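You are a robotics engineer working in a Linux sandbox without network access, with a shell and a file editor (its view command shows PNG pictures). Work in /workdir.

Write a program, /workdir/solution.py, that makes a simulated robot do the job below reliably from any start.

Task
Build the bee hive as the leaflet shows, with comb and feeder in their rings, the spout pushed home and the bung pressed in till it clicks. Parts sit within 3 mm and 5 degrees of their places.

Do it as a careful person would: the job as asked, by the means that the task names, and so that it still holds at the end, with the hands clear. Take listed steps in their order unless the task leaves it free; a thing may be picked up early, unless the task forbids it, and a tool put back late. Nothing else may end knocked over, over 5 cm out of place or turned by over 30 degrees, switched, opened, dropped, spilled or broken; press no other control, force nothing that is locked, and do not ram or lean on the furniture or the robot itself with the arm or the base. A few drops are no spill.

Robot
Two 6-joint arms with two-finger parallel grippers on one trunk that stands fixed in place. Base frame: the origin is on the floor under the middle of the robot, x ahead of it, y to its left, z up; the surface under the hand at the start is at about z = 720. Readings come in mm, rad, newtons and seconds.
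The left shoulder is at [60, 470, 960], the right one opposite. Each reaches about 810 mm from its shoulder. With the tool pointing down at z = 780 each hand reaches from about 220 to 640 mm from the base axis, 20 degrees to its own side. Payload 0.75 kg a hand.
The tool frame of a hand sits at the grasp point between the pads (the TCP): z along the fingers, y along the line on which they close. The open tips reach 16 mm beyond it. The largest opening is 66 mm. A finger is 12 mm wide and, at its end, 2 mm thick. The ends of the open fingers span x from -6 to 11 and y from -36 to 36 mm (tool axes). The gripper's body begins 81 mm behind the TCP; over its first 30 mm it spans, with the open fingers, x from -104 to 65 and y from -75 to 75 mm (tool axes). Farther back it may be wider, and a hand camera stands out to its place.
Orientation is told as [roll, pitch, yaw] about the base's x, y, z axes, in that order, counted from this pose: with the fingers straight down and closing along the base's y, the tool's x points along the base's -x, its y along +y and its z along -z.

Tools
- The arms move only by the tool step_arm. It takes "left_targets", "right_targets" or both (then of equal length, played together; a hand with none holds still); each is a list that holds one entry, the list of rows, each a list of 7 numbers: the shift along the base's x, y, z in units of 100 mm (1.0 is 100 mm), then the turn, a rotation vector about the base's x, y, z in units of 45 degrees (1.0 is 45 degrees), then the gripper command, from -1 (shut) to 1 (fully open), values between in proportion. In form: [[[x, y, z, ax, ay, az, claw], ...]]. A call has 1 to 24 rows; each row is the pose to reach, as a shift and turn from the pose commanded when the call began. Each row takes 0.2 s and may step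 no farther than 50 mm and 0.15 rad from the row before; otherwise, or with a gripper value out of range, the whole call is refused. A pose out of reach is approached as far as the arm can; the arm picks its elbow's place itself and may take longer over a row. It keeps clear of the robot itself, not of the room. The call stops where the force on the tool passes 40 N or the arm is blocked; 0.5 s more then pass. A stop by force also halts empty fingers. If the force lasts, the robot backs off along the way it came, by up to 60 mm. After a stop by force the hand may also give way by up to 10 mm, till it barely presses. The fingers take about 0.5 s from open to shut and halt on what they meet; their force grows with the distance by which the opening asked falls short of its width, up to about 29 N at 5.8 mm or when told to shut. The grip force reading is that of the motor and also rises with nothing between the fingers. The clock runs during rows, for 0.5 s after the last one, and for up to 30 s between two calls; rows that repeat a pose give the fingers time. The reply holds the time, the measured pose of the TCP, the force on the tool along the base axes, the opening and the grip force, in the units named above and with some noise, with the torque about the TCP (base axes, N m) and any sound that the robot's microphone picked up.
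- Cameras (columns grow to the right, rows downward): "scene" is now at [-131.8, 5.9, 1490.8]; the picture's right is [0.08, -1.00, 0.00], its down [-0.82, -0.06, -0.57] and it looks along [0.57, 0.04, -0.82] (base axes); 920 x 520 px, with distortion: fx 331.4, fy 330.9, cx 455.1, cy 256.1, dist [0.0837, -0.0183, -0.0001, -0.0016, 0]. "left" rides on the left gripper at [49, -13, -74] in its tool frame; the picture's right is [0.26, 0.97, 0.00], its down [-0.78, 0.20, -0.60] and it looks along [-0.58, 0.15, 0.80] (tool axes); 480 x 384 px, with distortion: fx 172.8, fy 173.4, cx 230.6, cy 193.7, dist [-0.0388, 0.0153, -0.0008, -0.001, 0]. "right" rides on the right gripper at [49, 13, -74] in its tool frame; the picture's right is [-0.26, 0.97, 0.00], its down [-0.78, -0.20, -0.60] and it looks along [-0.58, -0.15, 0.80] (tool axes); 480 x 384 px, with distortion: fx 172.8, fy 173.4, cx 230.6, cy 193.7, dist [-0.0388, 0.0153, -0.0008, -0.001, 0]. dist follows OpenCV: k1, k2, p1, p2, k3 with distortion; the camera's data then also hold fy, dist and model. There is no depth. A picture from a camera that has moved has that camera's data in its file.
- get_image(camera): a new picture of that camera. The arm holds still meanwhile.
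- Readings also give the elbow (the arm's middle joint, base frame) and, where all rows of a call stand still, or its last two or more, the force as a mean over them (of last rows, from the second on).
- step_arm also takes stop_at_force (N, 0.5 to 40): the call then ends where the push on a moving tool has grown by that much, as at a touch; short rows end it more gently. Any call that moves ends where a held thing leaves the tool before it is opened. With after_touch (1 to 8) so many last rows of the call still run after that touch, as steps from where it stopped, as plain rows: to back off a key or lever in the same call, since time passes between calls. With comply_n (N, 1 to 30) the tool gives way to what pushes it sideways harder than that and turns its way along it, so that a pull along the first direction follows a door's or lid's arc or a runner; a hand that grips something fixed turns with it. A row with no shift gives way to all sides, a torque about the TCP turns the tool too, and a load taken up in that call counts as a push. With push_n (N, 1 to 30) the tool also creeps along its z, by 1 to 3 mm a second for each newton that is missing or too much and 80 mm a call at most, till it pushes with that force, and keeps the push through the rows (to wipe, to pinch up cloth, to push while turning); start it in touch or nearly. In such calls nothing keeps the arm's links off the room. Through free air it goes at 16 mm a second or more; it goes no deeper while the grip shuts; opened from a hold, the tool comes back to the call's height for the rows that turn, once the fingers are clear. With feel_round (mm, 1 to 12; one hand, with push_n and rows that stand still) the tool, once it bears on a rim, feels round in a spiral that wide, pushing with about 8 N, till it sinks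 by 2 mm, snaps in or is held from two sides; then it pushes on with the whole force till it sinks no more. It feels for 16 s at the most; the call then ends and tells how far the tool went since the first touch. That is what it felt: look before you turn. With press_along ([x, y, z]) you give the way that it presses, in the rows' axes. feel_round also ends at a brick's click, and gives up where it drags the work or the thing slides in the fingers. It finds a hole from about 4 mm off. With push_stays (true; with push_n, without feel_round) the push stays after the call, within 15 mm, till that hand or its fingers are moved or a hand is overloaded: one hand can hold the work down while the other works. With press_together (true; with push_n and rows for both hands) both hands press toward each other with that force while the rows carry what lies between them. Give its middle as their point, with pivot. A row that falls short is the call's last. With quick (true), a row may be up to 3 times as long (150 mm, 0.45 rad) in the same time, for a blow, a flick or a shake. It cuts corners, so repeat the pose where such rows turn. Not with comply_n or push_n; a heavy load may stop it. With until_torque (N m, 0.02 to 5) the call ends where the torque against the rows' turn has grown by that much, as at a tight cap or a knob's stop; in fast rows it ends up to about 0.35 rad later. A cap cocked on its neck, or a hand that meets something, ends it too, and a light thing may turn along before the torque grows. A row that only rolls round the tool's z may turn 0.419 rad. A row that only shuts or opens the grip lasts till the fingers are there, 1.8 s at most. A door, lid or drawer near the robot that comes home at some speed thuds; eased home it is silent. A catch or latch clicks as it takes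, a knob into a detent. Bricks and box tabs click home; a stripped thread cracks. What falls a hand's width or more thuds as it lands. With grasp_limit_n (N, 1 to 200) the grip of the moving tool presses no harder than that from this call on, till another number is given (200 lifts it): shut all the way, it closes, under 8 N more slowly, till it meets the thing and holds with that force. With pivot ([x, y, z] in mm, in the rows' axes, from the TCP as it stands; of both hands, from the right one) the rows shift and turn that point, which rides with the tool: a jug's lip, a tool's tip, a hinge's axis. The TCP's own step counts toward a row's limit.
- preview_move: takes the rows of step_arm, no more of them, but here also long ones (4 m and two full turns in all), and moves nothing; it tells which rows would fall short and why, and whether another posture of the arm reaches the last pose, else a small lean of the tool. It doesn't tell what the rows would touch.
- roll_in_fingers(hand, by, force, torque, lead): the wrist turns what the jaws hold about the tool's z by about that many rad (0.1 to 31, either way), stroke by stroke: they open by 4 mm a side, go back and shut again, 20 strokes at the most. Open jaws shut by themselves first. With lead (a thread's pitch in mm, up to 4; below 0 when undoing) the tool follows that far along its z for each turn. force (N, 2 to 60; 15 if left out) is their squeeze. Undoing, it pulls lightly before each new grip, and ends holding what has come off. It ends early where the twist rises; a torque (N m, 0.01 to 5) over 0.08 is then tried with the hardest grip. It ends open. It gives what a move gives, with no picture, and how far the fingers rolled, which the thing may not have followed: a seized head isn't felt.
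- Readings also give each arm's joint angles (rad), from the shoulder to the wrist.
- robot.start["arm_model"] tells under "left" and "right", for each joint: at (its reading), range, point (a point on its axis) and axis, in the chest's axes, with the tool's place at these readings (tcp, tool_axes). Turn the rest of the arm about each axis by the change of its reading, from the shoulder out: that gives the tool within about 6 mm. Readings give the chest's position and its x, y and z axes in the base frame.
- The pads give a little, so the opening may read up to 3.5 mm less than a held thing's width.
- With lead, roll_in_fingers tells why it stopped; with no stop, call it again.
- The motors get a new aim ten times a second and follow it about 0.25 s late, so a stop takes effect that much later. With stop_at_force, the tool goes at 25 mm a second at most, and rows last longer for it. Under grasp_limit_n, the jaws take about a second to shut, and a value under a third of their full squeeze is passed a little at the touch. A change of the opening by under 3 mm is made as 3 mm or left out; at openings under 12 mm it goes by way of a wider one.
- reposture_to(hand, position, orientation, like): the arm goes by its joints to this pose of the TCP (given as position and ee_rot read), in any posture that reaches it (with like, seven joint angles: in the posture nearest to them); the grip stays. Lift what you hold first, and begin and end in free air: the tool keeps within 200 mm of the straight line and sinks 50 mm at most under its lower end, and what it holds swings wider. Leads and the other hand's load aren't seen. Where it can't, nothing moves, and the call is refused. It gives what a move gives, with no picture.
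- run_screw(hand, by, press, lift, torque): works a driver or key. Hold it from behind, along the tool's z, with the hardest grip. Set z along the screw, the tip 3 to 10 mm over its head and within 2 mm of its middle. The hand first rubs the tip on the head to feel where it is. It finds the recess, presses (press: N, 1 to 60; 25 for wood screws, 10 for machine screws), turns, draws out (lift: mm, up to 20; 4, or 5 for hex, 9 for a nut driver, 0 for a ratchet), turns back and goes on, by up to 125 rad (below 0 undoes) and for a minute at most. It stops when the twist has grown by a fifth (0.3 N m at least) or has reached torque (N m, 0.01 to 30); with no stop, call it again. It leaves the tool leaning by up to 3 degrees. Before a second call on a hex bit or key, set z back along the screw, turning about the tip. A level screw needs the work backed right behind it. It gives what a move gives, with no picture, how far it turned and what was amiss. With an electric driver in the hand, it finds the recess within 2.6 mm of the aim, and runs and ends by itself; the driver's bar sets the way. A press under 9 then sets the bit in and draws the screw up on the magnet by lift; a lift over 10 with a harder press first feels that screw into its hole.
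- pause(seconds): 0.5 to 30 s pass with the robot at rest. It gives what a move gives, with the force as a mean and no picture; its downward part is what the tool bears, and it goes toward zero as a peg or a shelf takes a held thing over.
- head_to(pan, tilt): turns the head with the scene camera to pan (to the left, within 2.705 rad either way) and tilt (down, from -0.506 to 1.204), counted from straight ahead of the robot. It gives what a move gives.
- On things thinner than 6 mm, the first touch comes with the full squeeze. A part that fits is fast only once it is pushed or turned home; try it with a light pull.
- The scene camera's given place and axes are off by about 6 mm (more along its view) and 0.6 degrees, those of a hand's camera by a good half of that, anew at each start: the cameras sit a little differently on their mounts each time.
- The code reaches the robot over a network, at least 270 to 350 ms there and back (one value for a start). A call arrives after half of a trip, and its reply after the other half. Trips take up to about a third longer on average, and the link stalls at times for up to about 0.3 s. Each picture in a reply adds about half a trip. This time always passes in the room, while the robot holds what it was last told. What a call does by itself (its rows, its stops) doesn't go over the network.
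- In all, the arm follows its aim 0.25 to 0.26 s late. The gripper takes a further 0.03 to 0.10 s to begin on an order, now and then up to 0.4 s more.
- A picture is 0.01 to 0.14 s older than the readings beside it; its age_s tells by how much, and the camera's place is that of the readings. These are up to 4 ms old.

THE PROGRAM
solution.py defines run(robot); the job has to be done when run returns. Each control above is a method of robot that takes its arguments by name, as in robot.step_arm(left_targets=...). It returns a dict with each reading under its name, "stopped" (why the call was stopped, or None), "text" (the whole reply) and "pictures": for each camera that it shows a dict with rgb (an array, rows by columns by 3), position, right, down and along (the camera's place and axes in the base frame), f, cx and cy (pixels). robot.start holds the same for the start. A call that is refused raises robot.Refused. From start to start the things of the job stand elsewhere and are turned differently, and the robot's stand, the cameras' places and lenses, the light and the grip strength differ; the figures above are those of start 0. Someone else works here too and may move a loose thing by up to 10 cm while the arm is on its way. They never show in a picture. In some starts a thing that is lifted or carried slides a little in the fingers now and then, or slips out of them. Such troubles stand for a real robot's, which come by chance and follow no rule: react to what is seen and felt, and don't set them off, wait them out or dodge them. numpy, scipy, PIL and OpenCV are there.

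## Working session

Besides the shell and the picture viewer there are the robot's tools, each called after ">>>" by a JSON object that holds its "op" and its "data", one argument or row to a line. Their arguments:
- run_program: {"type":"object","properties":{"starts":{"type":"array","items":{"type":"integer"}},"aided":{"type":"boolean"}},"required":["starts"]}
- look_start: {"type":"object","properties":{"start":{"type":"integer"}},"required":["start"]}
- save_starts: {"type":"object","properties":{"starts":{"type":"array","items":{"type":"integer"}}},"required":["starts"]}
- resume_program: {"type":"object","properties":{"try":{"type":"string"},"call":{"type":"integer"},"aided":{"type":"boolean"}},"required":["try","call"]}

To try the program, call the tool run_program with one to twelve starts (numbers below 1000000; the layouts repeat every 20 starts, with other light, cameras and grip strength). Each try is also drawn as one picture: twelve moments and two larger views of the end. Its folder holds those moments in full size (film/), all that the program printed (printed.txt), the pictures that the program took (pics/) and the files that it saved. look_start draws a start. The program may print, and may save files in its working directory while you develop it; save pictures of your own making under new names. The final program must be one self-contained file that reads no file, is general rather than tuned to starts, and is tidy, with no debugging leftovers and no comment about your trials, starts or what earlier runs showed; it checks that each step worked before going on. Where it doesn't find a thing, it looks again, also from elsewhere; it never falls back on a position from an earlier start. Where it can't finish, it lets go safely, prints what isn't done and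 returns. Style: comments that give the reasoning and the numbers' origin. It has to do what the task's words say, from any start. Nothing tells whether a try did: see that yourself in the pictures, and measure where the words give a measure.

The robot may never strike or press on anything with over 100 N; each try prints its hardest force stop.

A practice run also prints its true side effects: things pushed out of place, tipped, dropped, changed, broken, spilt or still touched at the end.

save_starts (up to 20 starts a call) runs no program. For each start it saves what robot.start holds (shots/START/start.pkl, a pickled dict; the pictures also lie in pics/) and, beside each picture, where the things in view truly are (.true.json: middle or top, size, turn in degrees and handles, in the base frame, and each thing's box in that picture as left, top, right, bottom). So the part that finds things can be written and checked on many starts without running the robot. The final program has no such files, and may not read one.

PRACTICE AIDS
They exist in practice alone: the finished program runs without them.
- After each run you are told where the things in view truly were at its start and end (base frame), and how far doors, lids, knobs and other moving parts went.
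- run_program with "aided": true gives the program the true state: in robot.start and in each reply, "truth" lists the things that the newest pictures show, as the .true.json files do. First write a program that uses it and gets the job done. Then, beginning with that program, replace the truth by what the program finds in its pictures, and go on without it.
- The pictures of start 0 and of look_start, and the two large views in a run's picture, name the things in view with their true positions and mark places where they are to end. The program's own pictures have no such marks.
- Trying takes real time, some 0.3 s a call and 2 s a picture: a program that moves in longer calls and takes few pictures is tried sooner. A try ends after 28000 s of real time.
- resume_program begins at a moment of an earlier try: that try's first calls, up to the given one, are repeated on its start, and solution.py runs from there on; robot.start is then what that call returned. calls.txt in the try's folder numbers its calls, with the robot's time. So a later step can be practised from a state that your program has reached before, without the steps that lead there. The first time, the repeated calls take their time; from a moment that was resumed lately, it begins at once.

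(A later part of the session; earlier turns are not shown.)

```bash
cd /workdir/dev; sed -i 's/def distance(self, points, far=50.0)/def distance(self, points, far=70.0)/' ../src/a_geom.py; cat > mock.py <<'E'
from lib import *
import built,traceback
from scipy.spatial.transform import Rotation as Rot
def layout(s):
    st,W=shot(s)
    for c in ('left','right'):
        for n,T in true_poses(json.load(open(f'/workdir/shots/{s}/pics/000_{c}.true.json'))['things']).items():
            if n not in W and 'yellow' not in n: W[n]=T
    for n in W:
        if 'frame' in n or n=='lid': W[n][2,3]=np.clip(W[n][2,3],720,728)
    return st,W
class Fake:
    class Refused(Exception): pass
    def __init__(s,st): s.start=st; s.T={h:read_pose(st,h) for h in SIDES}; s.o={h:66. for h in SIDES}; s.t=0; s.n=0; s.width=10; s.pics=0; s.low=1e9
    def rep(s):
        r=dict(stopped=None,text='click',t=s.t); s.n+=1
        for h in SIDES:
            r[h+'_position']=s.T[h][:3,3]; r[h+'_ee_rot']=Rot.from_matrix((s.T[h]@inv(DOWN))[:3,:3]).as_euler('xyz'); r[h+'_opening']=s.o[h]
            q=inverse(h,s.T[h]); r[h+'_joint angles']=np.insert(q,2,0); r[h+'_wrist_force']=r[h+'_mean force']=np.zeros(3); r[h+'_gripper_force']=0
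        return r
    def head_to(s,**k): return s.rep()
    def pause(s,**k): return s.rep()
    def step_arm(s,**k):
        for h in SIDES:
            rows=k.get(h+'_targets')
            if rows:
                A=s.T[h]; last=A; assert len(rows[0])<=24
                for r in rows[0]:
                    T=pose(rot(np.array(r[3:6])*45*DEG)@A[:3,:3],A[:3,3]+100*np.array(r[:3])); x=twist(inv(last)@T); assert norm(x[:3])<50 and norm(x[3:])<.15,x; last=T; s.t+=.2
                    assert -1<=r[6]<=1
                s.T[h]=last; o=(r[6]+1)*33; s.o[h]=s.width if o==0 else o; s.t+=.8
        return s.rep()
class Pic:
    def __init__(s,c): s.camera=c
class Si:
    def match(s,*a): return (1,None)
    def edges(s,*a): return (None,1)
def go(s,verbose=False):
    st,W=layout(s)
    if len(W)<12: print(s,'incomplete',set(SHAPES)-set(W))
    built.PLAY[:]=0; bot=Fake(st)
    def pic(self,c): bot.pics+=1; return Pic(c)
    Rig.picture=pic; World.track=lambda self,p,n:True; World.sight=lambda *a:Si(); World.stand=lambda *a:True
    job=Job(bot); job.world.put('scene camera',None,np.eye(4),spread(1,1))
    for n,T in W.items(): job.world.put(n,None,T,spread(1,1))
    job.world.search=lambda *a,**k:[]
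    co=Job.close_on
    def close_on(side,name,G,width,*a,**k):
        bot.width=width; out.append('%s:%s%d'%(name[:3] if 'yel' not in name else 'yel',side[0],np.degrees(np.arccos(-(job.world.pose(name)@G)[2,2])).round())); r=co(job,side,name,G,width,*a,**k); return r
    job.close_on=close_on; out=[]; t0=time.time()
    extra(job,bot)
    for i,step in enumerate(job.steps()):
        nm=getattr(step,'args',[None])[0]
        if nm in SHAPES and nm not in W: job.world.put(nm,'floor',SEATS[nm],spread(1,1)); job.built.append(nm); continue
        try: step(); job.overview()
        except Exception as e:
            out.append('FAIL %s %s'%(i,e if isinstance(e,Setback) and not verbose else traceback.format_exc()[-900:])); break
        if i==0: job.world.P*=1e-3
    print(s,'cpu %.0f sim %.0f calls %d pics %d'%(time.time()-t0,bot.t,bot.n,bot.pics),' '.join(out),flush=True)
def extra(job,bot): pass
if __name__=='__main__':
    for s in map(int,sys.argv[1:]): go(s,len(sys.argv)==2)
E
cat > mock.sh <<'E'
export OMP_NUM_THREADS=1 OPENBLAS_NUM_THREADS=1; python3 mock.py 0 1 2 3 4 5 6 7 8 9 > o1 2>&1 & sleep 1; python3 mock.py 10 11 12 13 14 15 16 17 18 19 > o2 2>&1; wait; cat o1 o2
E
OMP_NUM_THREADS=1 python3 mock.py 7
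```

```text
7 cpu 16 sim 424 calls 152 pics 83 flo:r20 flo:r0 com:l20 blu:l20 gre:l20 yel:r10 yel:r0 fee:r10 lid:r10 bun:r20
```

```bash
cd /workdir; ls; ls dev src runs; wc -l src/*.py; cat dev/mk.py dev/wrap.py dev/mock.sh
```

```text
dev
pics
runs
shots
solution.py
src
start0
dev:
bot.py
built.py
c1.py
c2.py
c2.sh
cal007.pkl
e1.py
e1_005_start3.pkl
e1_005_start7.pkl
e2.py
e3.py
g1.pkl
g1.py
g2.pkl
g2.py
g3.py
g4.py
i1
i2
kin.py
lib.py
m0.png
m1.py
m12.png
m16.png
m2.py
m3.py
m4.png
m8.png
mk.py
mock.py
mock.sh
mont.py
o1
o2
p2.py
p3.py
p4.py
p5.py
p6.py
plot.py
probe_lib.py
show.py
v.png
v2.png
vis0.py
wrap.py

runs:
002_start1
003_start0
004_start0
005_start3
005_start7
006_start3
006_start8
007_start7
008_start7
009_start7

src:
a_geom.py
b_shapes.py
c_vision.py
d_arm.py
e_world.py
f_rig.py
g_job.py
  156 src/a_geom.py
  220 src/b_shapes.py
  173 src/c_vision.py
   90 src/d_arm.py
  261 src/e_world.py
  263 src/f_rig.py
  432 src/g_job.py
 1595 total
"""mk.py [last step] [run first-step]: builds solution.py with the dev wrapper"""
import sys,glob,pickle,base64,zlib
src=''.join(open(f).read() for f in sorted(glob.glob('/workdir/src/[a-z]_*.py')))
last=int(sys.argv[1]) if len(sys.argv)>1 else 99; first=0; state=''; call=0
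if len(sys.argv)>2:
    first=int(sys.argv[3]); d=glob.glob(f'/workdir/runs/{sys.argv[2]}*')[0]
    e=[e for e in pickle.load(open(d+'/log.pkl','rb')) if e['kind']=='state' and e['step']==first][0]
    state=base64.b64encode(zlib.compress(e['state'])).decode(); call=e['n']; print('resume',d.split('/')[-1],'call',call)
open('/workdir/solution.py','w').write(src+f'\nLAST={last}; FIRST={first}; CALL0={call}; STATE={state!r}\n'+open('/workdir/dev/wrap.py').read())


# ======== development wrapper
import pickle, time, traceback, base64, zlib
np.set_printoptions(precision=2, suppress=True, linewidth=200)
LOG = []; NOTE = []; CALLS = [CALL0]
def note(*a):
    NOTE.append('[%d] ' % CALLS[0] + ' '.join(('%.2f' % x) if isinstance(x, float) else str(x) for x in a))
class Tap:
    def __init__(s, r): s.r = r; s.start = r.start; s.Refused = r.Refused
    def __getattr__(s, k):
        f = getattr(s.r, k)
        def g(**kw):
            rep = f(**kw); CALLS[0] += 1
            LOG.append(dict(kind='call', n=CALLS[0], f=k, kw=kw, rep={a: b for a, b in rep.items() if a != 'pictures'}))
            if k == 'get_image': LOG[-1]['pic'] = {a: b for a, b in rep['pictures'][kw['camera']].items() if a != 'rgb'}
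            for l in rep['text'].split('\n'):
                if any(w in l.lower() for w in ('sound', 'click', 'thud', 'heard', 'microph')): note('SOUND', l[:200])
            if rep.get('stopped'): note('STOPPED', rep['stopped'])
            return rep
        return g
def _spy(cls, name, after):
    f = getattr(cls, name)
    def g(self, *a, **k):
        r = f(self, *a, **k); after(self, r, *a, **k); return r
    setattr(cls, name, g)
_last = {}
_spy(Sight, 'fit', lambda s, r, *a: _last.update(met=r[3], T=r[0], share=s.edges(r[0])[1]))
_upd = World.update
def upd(self, measure, R, gate=np.inf):
    r, H = measure(); _last['chi'] = float(r @ np.linalg.solve(H @ self.P @ H.T + R, r)); _last['r'] = r
    return _upd(self, measure, R, gate)
World.update = upd
_trk = World.track
def trk(self, pic, name):
    _last.clear(); LOG.append(dict(kind='track', n=CALLS[0], name=name, cam=pic.camera, world=pickle.dumps(self.__dict__)))
    ok = _trk(self, pic, name); r = _last.get('r', np.zeros(6)); LOG[-1].update(ok=ok, T=_last.get('T'))
    note('  track', pic.camera, name, 'ok' if ok else 'FAIL', 'met %.2f share %.2f chi %.0f' % (_last['met'], _last['share'], _last.get('chi', -1)), 'r', np.round(r[:3], 1), np.round(r[3:] / DEG, 1))
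    return ok
World.track = trk
_spy(World, 'search', lambda s, r, pic, name, *a: note('  search', pic.camera, name, [(round(float(x), 2), F[:2, 3].round().tolist()) for x, F in r[:2]]))
_spy(Rig, 'settle', lambda s, r, side, T, *a, **k: note('  settle', side, r, (s.world.pose(side)[:3, 3] - T[:3, 3]).round(1)))
_spy(Rig, 'grip', lambda s, r, side, *a, **k: note('grip', side, a, s.world.opening[side], s.reply[side + '_gripper_force']))
_spy(Job, 'plan', lambda s, r, name, *a, **k: note('plan', name, r[0], 'G', r[1][:3, 3].round(), 'z', r[1][:3, 2], 'goal', r[2][:3, 3].round()))
_spy(Job, 'plan_drag', lambda s, r, *a: note('drag', r[0], 'z', r[1][:3, 2], 'to', r[2][-1][:3, 3].round(), heading(r[2][0][:3, 0]), heading(r[2][-1][:3, 0])))
_miss = miss
def miss(name, T, goal):
    r = _miss(name, T, goal); note('  miss', name, r[0].round(1), float(r[1])); return r
_cmd = Rig.command
def cmd(self, side, commands, *a, **k):
    e = dict(kind='cmd', n=CALLS[0], side=side, q0=self.world.q[side].copy(), lead=self.lead[side].copy(), commands=np.array(commands), held=self.held(side))
    try: return _cmd(self, side, commands, *a, **k)
    finally: e['q1'] = self.world.q[side].copy(); LOG.append(e)
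Rig.command = cmd
_sb = Setback.__init__
def sb(self, *a): note('SETBACK', *a); Exception.__init__(self, *a)
Setback.__init__ = sb
_steps = Job.steps
def steps(self):
    out = []
    for i, f in enumerate(_steps(self)):
        def g(f=f, i=i):
            if i > LAST: raise KeyboardInterrupt
            LOG.append(dict(kind='state', n=CALLS[0], step=i, state=pickle.dumps({k: (v.__dict__ if k == 'world' else v) for k, v in self.__dict__.items() if k not in ('robot', 'reply')})))
            note('=== step', i, getattr(f, '__name__', None) or f.args, 't=%.0f cpu=%.0f' % (self.reply['t'], time.process_time())); return f()
        if i >= FIRST: out.append(g)
    return out
Job.steps = steps
if STATE:
    def init(self, robot):
        d = pickle.loads(zlib.decompress(base64.b64decode(STATE))); w = World(); w.__dict__ = d.pop('world'); self.__dict__.update(d); self.world = w; self.robot = robot; self.reply = robot.start
    Job.__init__ = init
_run = run
def run(robot):
    t0 = time.time()
    try: _run(Tap(robot))
    except KeyboardInterrupt: pass
    except Exception: note(traceback.format_exc()[-1500:])
    open('notes.txt', 'w').write('\n'.join(NOTE) + '\n'); pickle.dump(LOG, open('log.pkl', 'wb'))
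    print('real %.0f s, cpu %.0f s, calls %d' % (time.time() - t0, time.process_time(), CALLS[0]), '|', NOTE[-1][-300:])
export OMP_NUM_THREADS=1 OPENBLAS_NUM_THREADS=1; python3 mock.py 0 1 2 3 4 5 6 7 8 9 > o1 2>&1 & sleep 1; python3 mock.py 10 11 12 13 14 15 16 17 18 19 > o2 2>&1; wait; cat o1 o2
```

```bash
cd /workdir; cat src/a_geom.py src/b_shapes.py
```

```text
"""Builds the bee hive of the leaflet with two soft arms and three cameras.

The arms' readings are off by millimetres and degrees, while the pegs and holes
leave about a millimetre. So the program keeps one running estimate (a Kalman
filter) of the arms' errors, the cameras' mounts and every part's pose, and
feeds it by fitting the parts' known edges to the pictures. One hand carries a
part while the other hand's camera watches the joint from the side.

Lengths are in mm. A pose is a 4 x 4 matrix, a twist is (shift, rotation vector).
"""
import copy
import functools
import itertools

import cv2
import numpy as np
from numpy.lib.stride_tricks import sliding_window_view

DEG = np.pi / 180
X, Y, Z = np.eye(3)
TABLE_Z = 720.0
SIDES = ('left', 'right')


class Setback(Exception):
    """A step went wrong in a way that another attempt may mend."""


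# ---------------------------------------------------------------- geometry

def norm(v):
    return np.sqrt(np.einsum('...i,...i', v, v, dtype=float))


def unit(v):
    return v / (norm(v)[..., None] + 1e-12)


def rot(vector):
    return cv2.Rodrigues(np.asarray(vector, float))[0]


def rotvec(R):
    return cv2.Rodrigues(np.ascontiguousarray(R))[0].ravel()


def pose(R=np.eye(3), p=0):
    T = np.eye(4)
    T[:3, :3], T[:3, 3] = R, p
    return T


def shift(x, y, z):
    return pose(p=(x, y, z))


def turn(axis, degrees):
    return pose(rot(axis * degrees * DEG))


def inv(T):
    return pose(T[:3, :3].T, -T[:3, :3].T @ T[:3, 3])


def apply(T, points):
    return points @ T[:3, :3].T + T[:3, 3]


def nudge(x):
    return pose(rot(x[3:]), x[:3])


def twist(T):
    return np.r_[T[:3, 3], rotvec(T[:3, :3])]


def adjoint(T):
    """Carries a twist from the frame T into the frame that T is given in."""
    A = np.zeros((6, 6))
    A[:3, :3] = A[3:, 3:] = T[:3, :3]
    A[:3, 3:] = np.cross(T[:3, 3], T[:3, :3].T).T
    return A


def between(A, B, share):
    return A @ nudge(twist(inv(A) @ B) * share)


def aligning(a, b):
    """The least rotation that turns the direction a into b."""
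    axis = np.cross(a, b)
    return rot(unit(axis) * np.arctan2(norm(axis), a @ b))


def heading(v):
    return np.arctan2(v[1], v[0]) / DEG


def wrap(degrees):
    return (degrees + 180) % 360 - 180


def spread(mm, degrees):
    """Covariance of a twist from its standard deviations."""
    return np.diag(np.r_[np.ones(3) * mm, np.ones(3) * degrees * DEG] ** 2)


def box(x0, x1, y0, y1, z0, z1):
    return [(x0 + x1) / 2, (y0 + y1) / 2, (z0 + z1) / 2,
            abs(x1 - x0) / 2, abs(y1 - y0) / 2, abs(z1 - z0) / 2, 0]


def post(x, y, r, z0, z1):
    return [x, y, (z0 + z1) / 2, r, r, (z1 - z0) / 2, 1]


class Solids:
    """Boxes and cylinders, given as pairs of a pose and a list of box() or post()."""

    def __init__(self, groups):
        rows = np.array([row for _, group in groups for row in group], float)
        poses = np.array([T for T, group in groups for _ in group])
        self.axes, self.half, self.round = poses[:, :3, :3], rows[:, 3:6], rows[:, 6:] > 0
        self.centre = poses[:, :3, 3] + np.einsum('mij,mj->mi', self.axes, rows[:, :3])
        self.size = norm(self.half)

    def distance(self, points, far=70.0):
        """Distance of each point from the nearest solid, below 0 inside, far at most."""
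        middle = points.mean(0)
        near = norm(self.centre - middle) < self.size + norm(points - middle).max() + far
        local = np.abs((points - self.centre[near, None]) @ self.axes[near])
        radial = np.hypot(local[..., 0], local[..., 1])
        local[..., 0] = np.where(self.round[near], radial, local[..., 0])
        local[..., 1] *= ~self.round[near]
        out = local - self.half[near, None]
        return (norm(np.maximum(out, 0)) + np.minimum(out.max(2), 0)).min(0, initial=far)

    def hide(self, points, eye):
        """Which of the points are hidden from the eye."""
        middle = points.sum(0) / max(len(points), 1)
        way = eye - middle
        foot = middle + np.clip((self.centre - middle) @ way / (way @ way), 0, 1)[:, None] * way
        near = norm(self.centre - foot) < self.size + norm(points - middle).max(initial=0)
        start = (points - self.centre[near, None]) @ self.axes[near]
        ray = (eye - points) @ self.axes[near] + 1e-9
        half = self.half[near, None] - 0.4      # so that a solid doesn't hide its own edges
        t1, t2 = (-half - start) / ray, (half - start) / ray
        (x, y, _), (u, v, _) = start.T, ray.T
        a, b = u * u + v * v, x * u + y * v
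        root = np.sqrt(np.maximum(b * b - a * (x * x + y * y - half.T[0] ** 2), 0))
        root[:, ~self.round[near, 0]] = np.inf
        enter = functools.reduce(np.maximum, np.minimum(t1, t2).T, (-b - root) / a)
        leave = functools.reduce(np.minimum, np.maximum(t1, t2).T, (-b + root) / a)
        return ((leave > enter) & (leave > 0) & (enter < 1)).any(1)


# ---------------------------------------------------------------- the kit
# Sizes are those of the kit, measured from close-up pictures. A part's origin
# is the middle of its underside; x runs from peg to peg and -y is the front.

HALF, INNER = 62.5, 44.5            # a frame's outer and inner half width
PEG_X, PEG_R, PEG_H = 53.5, 4.0, 11.0
FLOOR_H, LID_H, BOARD_H = 26.0, 16.0, 8.0
HOLE_Z = 23.0                       # the entrance, over the blue frame's underside
SPOUT_SHANK, SPOUT_LENGTH = 16.0, 44.0
BUNG_SHANK, BUNG_H = 12.0, 28.0


def line(a, b, facing=(0, 0, 0), step=5.0):
    """Rows of (point, tangent, the side from which alone the edge shows)."""
    a, b = np.array(a, float), np.array(b, float)
    n = max(2, round(norm(b - a) / step))
    share = np.linspace(0, 1, n + 2)[1:-1, None]
    return np.c_[a + share * (b - a), np.tile(np.r_[unit(b - a), facing], (n, 1))]


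def circle(x, y, z, r, facing=(0, 0, 0)):
    a = np.linspace(0, 2 * np.pi, int(np.clip(3 * r, 10, 30)), endpoint=False)
    return np.c_[x + r * np.cos(a), y + r * np.sin(a), z + 0 * a,
                 -np.sin(a), np.cos(a), 0 * a, np.tile(facing, (len(a), 1))]


def moved(T, rows):
    """Moves rows of a point followed by directions."""
    turned = rows[:, 3:].reshape(len(rows), -1, 3) @ T[:3, :3].T
    return np.c_[apply(T, rows[:, :3]), turned.reshape(len(rows), -1)]


def box_edges(solid, step=7.0):
    centre, half = np.array(solid[:3]), np.array(solid[3:6])
    corners = [np.array(c) for c in itertools.product((-1, 1), repeat=3)]
    return np.vstack([line(centre + a * half, centre + b * half, step=step)
                      for a, b in itertools.combinations(corners, 2) if (a != b).sum() == 1])


def grid(xs, ys, zs):
    return np.array(list(itertools.product(xs, ys, zs)), float)


def spots(points, facing):
    """Rows of (point, normal) at which a surface's colour is looked up."""
    return np.c_[points, np.broadcast_to(facing, points.shape)]


def ring_spots(r, z, facing=None):
    a = np.arange(12) * np.pi / 6
    out = np.c_[np.cos(a), np.sin(a), 0 * a]
    return spots(r * out + z * Z, out if facing is None else facing)


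class Shape:
    """What a part fills and what it looks like.

    cones are (x, y, r0, z0, r1, z1): their outlines depend on the viewpoint.
    colours are pairs of a colour's name and spots() of that colour.
    yaws are the turns that a search has to try, twins the further turns after
    which the part looks nearly the same, rest its pose over its footprint.
    """

    def __init__(self, solids, edges, colours, cones=(), yaws=(0,), twins=(), rest=np.eye(4)):
        self.solids, self.edges, self.cones = solids, np.vstack(edges), cones
        self.yaws, self.twins, self.rest = yaws, twins, rest
        self.spots = np.vstack([points for _, points in colours])
        self.spot_colours = np.concatenate(
            [[list(COLOURS).index(name)] * len(points) for name, points in colours])
        self.body = Solids([(np.eye(4), solids)])
        self.skin = np.vstack([self.edges[::2, :3], self.spots[:, :3]])
        low, high = self.edges[:, :3].min(0), self.edges[:, :3].max(0)
        self.centre, self.half = (low + high) / 2, (high - low) / 2
        self.radius = self.half.max()
        self.round = all(solid[6] for solid in solids)

    def outline(self, eye):
        """Rows of (point, tangent) of the edges that show from the eye."""
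        edges = self.edges
        rows = [edges[((eye - edges[:, :3]) * edges[:, 6:]).sum(1) >= 0, :6]]
        for x, y, r0, z0, r1, z1 in self.cones:
            slope = (r1 - r0) / (z1 - z0)
            cos = (r0 + slope * (eye[2] - z0)) / (np.hypot(eye[0] - x, eye[1] - y) + 1e-9)
            if abs(cos) < 1:
                rise = np.linspace(0, z1 - z0, round((z1 - z0) / 3) + 2)[1:-1, None]
                for a in np.arctan2(eye[1] - y, eye[0] - x) + np.arccos(cos) * np.array([-1, 1]):
                    out = np.array([np.cos(a), np.sin(a), 0])
                    along = Z + slope * out
                    rows.append(np.c_[(x, y, z0) + r0 * out + rise * along,
                                      np.tile(unit(along), (len(rise), 1))])
        rows = np.vstack(rows)
        return rows[~self.body.hide(rows[:, :3], eye)]


def pegs(z):
    """Solids, edges and cones of the two pegs; their last 2 mm taper."""
    xs = (-PEG_X, PEG_X)
    return ([post(x, 0, PEG_R, z, z + PEG_H) for x in xs],
            [circle(x, 0, z, PEG_R) for x in xs] + [circle(x, 0, z + PEG_H - 1, 3.4) for x in xs],
            [(x, 0, PEG_R, z, PEG_R, z + PEG_H - 2) for x in xs])


def frame_shape(paint, h, inside=()):
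    solids, edges, cones = pegs(h)
    solids += [box(s * INNER, s * HALF, -HALF, HALF, 0, h) for s in (-1, 1)]
    solids += [box(-HALF, HALF, s * INNER, s * HALF, 0, h) for s in (-1, 1)]
    edges += list(inside)
    colours = []
    # The paint stops 1.5 mm short of the wood's edges and stands 0.3 mm proud.
    # Where a painted face shows, the paint's rim is the clearer edge.
    x, y, z0, z1 = HALF - 1.2, -HALF - 0.3, 1.4, h - 1.7
    for angle in (0, 90, 180, 270):
        side = [line((-x, y, z1), (x, y, z1), -Y),
                line((-HALF, -HALF, h), (HALF, -HALF, h), Y),
                line((-INNER, -INNER, h), (INNER, -INNER, h))]
        for s in (-1, 1):
            side += [line((s * x, y, z0), (s * x, y, z1), -Y),
                     line((s * 9, y, z0), (s * x, y, z0), -Y)]
        patch = paint
        if paint == 'blue' and angle == 0:
            # The entrance lies in a bare patch, 21 wide and 32.4 high.
            patch = 'bare'
            side += [line((s * 10.6, y, z0), (s * 10.6, y, 32.4), -Y, 4) for s in (-1, 1)]
            side += [line((-10.6, y, 32.4), (10.6, y, 32.4), -Y, 4),
                     moved(shift(0, -HALF, HOLE_Z) @ turn(X, 90), circle(0, 0, 0, 7.2, Z))]
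        T = turn(Z, angle)
        edges.append(moved(T, np.vstack(side)))
        face = grid((-50, -35, -20, 20, 35, 50), [y], (0.3 * h, 0.7 * h))
        colours += [(paint, moved(T, spots(face, -Y))),
                    (patch, moved(T, spots(grid((-4, 4), [y], (7, 12)), -Y))),
                    ('wood', moved(T, spots(grid((-30, 30), [-PEG_X], [h]), Z)))]
    if paint == 'blue':
        return Shape(solids, edges, colours, cones, range(0, 90, 9), (90, 180, 270))
    solids.append(box(-INNER, INNER, -INNER, INNER, 0, 5))
    return Shape(solids, edges, colours, cones, range(0, 90, 9), (90,))


def floor_shape():
    """The origin is under the ring; the landing board adds 30 mm in front."""
    solids, edges, cones = pegs(FLOOR_H)
    plate = box(-HALF, HALF, -HALF - 30, HALF, 13, FLOOR_H)
    solids += [plate, box(-HALF + 6, HALF - 6, -HALF - 25, HALF - 5, 0, 13)]
    edges += [box_edges(plate, 5)] + [circle(0, 0, FLOOR_H + 3.5, r) for r in (27.4, 31.4)]
    top = grid((-52, -38, 38, 52), (-65, -40, -15, 20, 50), [FLOOR_H])
    return Shape(solids, edges, [('wood', spots(top, Z))], cones, range(0, 180, 9), (180,))


def lid_shape():
    solids = [box(-HALF, HALF, -HALF, HALF, 0, LID_H)]
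    solids += [box(-HALF, HALF, s * 41, s * 57.5, LID_H, 31.5) for s in (-1, 1)]
    edges = [box_edges(solid) for solid in solids]
    edges += [circle(0, 0, LID_H, 9.45)] + [circle(x, 0, LID_H, 4.5) for x in (-PEG_X, PEG_X)]
    xs = (-50, -30, 30, 50)
    colours = [('red', spots(grid(xs + (-10, 10), (-49, 49), [31.5]), Z)),
               ('pink', spots(grid(xs, (-18, 18), [LID_H]), Z))]
    return Shape(solids, edges, colours, yaws=range(0, 180, 9))


def round_shape(colour, tiers, extra=(), **more):
    """A turned part from its tiers (r0, z0, r1, z1)."""
    edges = [circle(0, 0, z, r) for r0, z0, r1, z1 in tiers for r, z in ((r0, z0), (r1, z1))]
    sides = [ring_spots(max(r0, r1), z0 + (z1 - z0) * s)
             for r0, z0, r1, z1 in tiers for s in (0.3, 0.7)]
    top = ring_spots(0.6 * tiers[-1][2], tiers[-1][3], Z)
    return Shape([post(0, 0, (r0 + r1) / 2, z0, z1) for r0, z0, r1, z1 in tiers],
                 edges + list(extra), [(colour, np.vstack(sides + [top]))],
                 [(0, 0, *tier) for tier in tiers], **more)


def board_shape():
    """A parts board. Its rim, along +y, is on the far side from the robot."""
    solids = [box(-150, 150, -155, 155, 0, BOARD_H), box(-150, 150, 147, 155, 0, 30)]
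    top = grid((-138, -70, 0, 70, 138), (-143, -70, 0, 60, 115), [BOARD_H])
    return Shape(solids, [box_edges(solid, 16) for solid in solids],
                 [('grey', spots(top, Z))], yaws=range(-105, -74, 5))


# A tint is (log green/red, log blue/red, log brightness). Each picture is shifted
# till the table has this one, which takes out the light and the camera's cast.
TABLE_TINT = np.array([-0.44, -0.99, 4.61])
# Mean and scatter of each material's hue (degrees), saturation and brightness.
COLOURS = {
    'grey': ((-114.5, 0.5, 4.75), (5, 0.1, 0.35)),
    'wood': ((-111, 0.78, 5.1), (2.5, 0.1, 0.2)),
    'bare': ((-113, 0.85, 4.3), (7, 0.25, 0.5)),
    'blue': ((68, 0.7, 4.05), (14, 0.25, 0.4)),
    'green': ((-28, 0.43, 3.8), (24, 0.13, 0.35)),
    'yellow': ((-103.8, 1.77, 4.1), (2, 0.25, 0.3)),
    'red': ((-128.8, 1.87, 4.53), (2.5, 0.3, 0.3)),
    'pink': ((-119.3, 1.21, 4.78), (1.5, 0.13, 0.2)),
    'wax': ((-109.7, 1.18, 4.5), (1.5, 0.2, 0.4)),
    'orange': ((-111, 2.1, 3.9), (2.5, 0.35, 0.4)),
    'cork': ((-113.2, 0.92, 4.65), (1.8, 0.14, 0.45)),
    'straw': ((-106.7, 0.85, 4.7), (1.8, 0.14, 0.45)),
}

HONEY_FRAME = frame_shape('yellow', 40, [circle(0, 0, 9, 16.5), circle(0, 0, 9, 20)] + [
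    line((-INNER, y, 5), (INNER, y, 5)) for y in (-34.5, 34.5)])
SHAPES = {
    'lid': lid_shape(),
    'blue frame': frame_shape('blue', 60),
    'green frame': frame_shape('green', 45, [circle(0, 0, 5, 30)]),
    'first yellow frame': HONEY_FRAME,
    'second yellow frame': HONEY_FRAME,
    'floor': floor_shape(),
    'first board': board_shape(),
    'second board': board_shape(),
    'comb': round_shape('wax', [(24.5, 0, 24.5, 8.3), (24, 8.3, 24, 16.3),
                                (22, 16.3, 22, 24.3), (18.2, 24.3, 18.2, 30.5)]),
    'feeder': round_shape('orange', [(15, 0, 17, 27.7)], [circle(0, 0, 27.7, 14.9)]),
    # The spout's z runs from its nose to its mouth, and it rests on its side.
    'spout': round_shape('straw', [(6.85, 0, 6.85, SPOUT_SHANK),
                                   (11, SPOUT_SHANK, 11, SPOUT_LENGTH)],
                         [circle(0, 0, SPOUT_LENGTH, 5.7)], yaws=range(0, 360, 20),
                         rest=shift(22, 0, 11) @ turn(Y, -90)),
    'bung': round_shape('cork', [(9, 0, 9, BUNG_SHANK), (13.8, BUNG_SHANK, 13.8, BUNG_H)]),
}
BOARDS = ('first board', 'second board')
```

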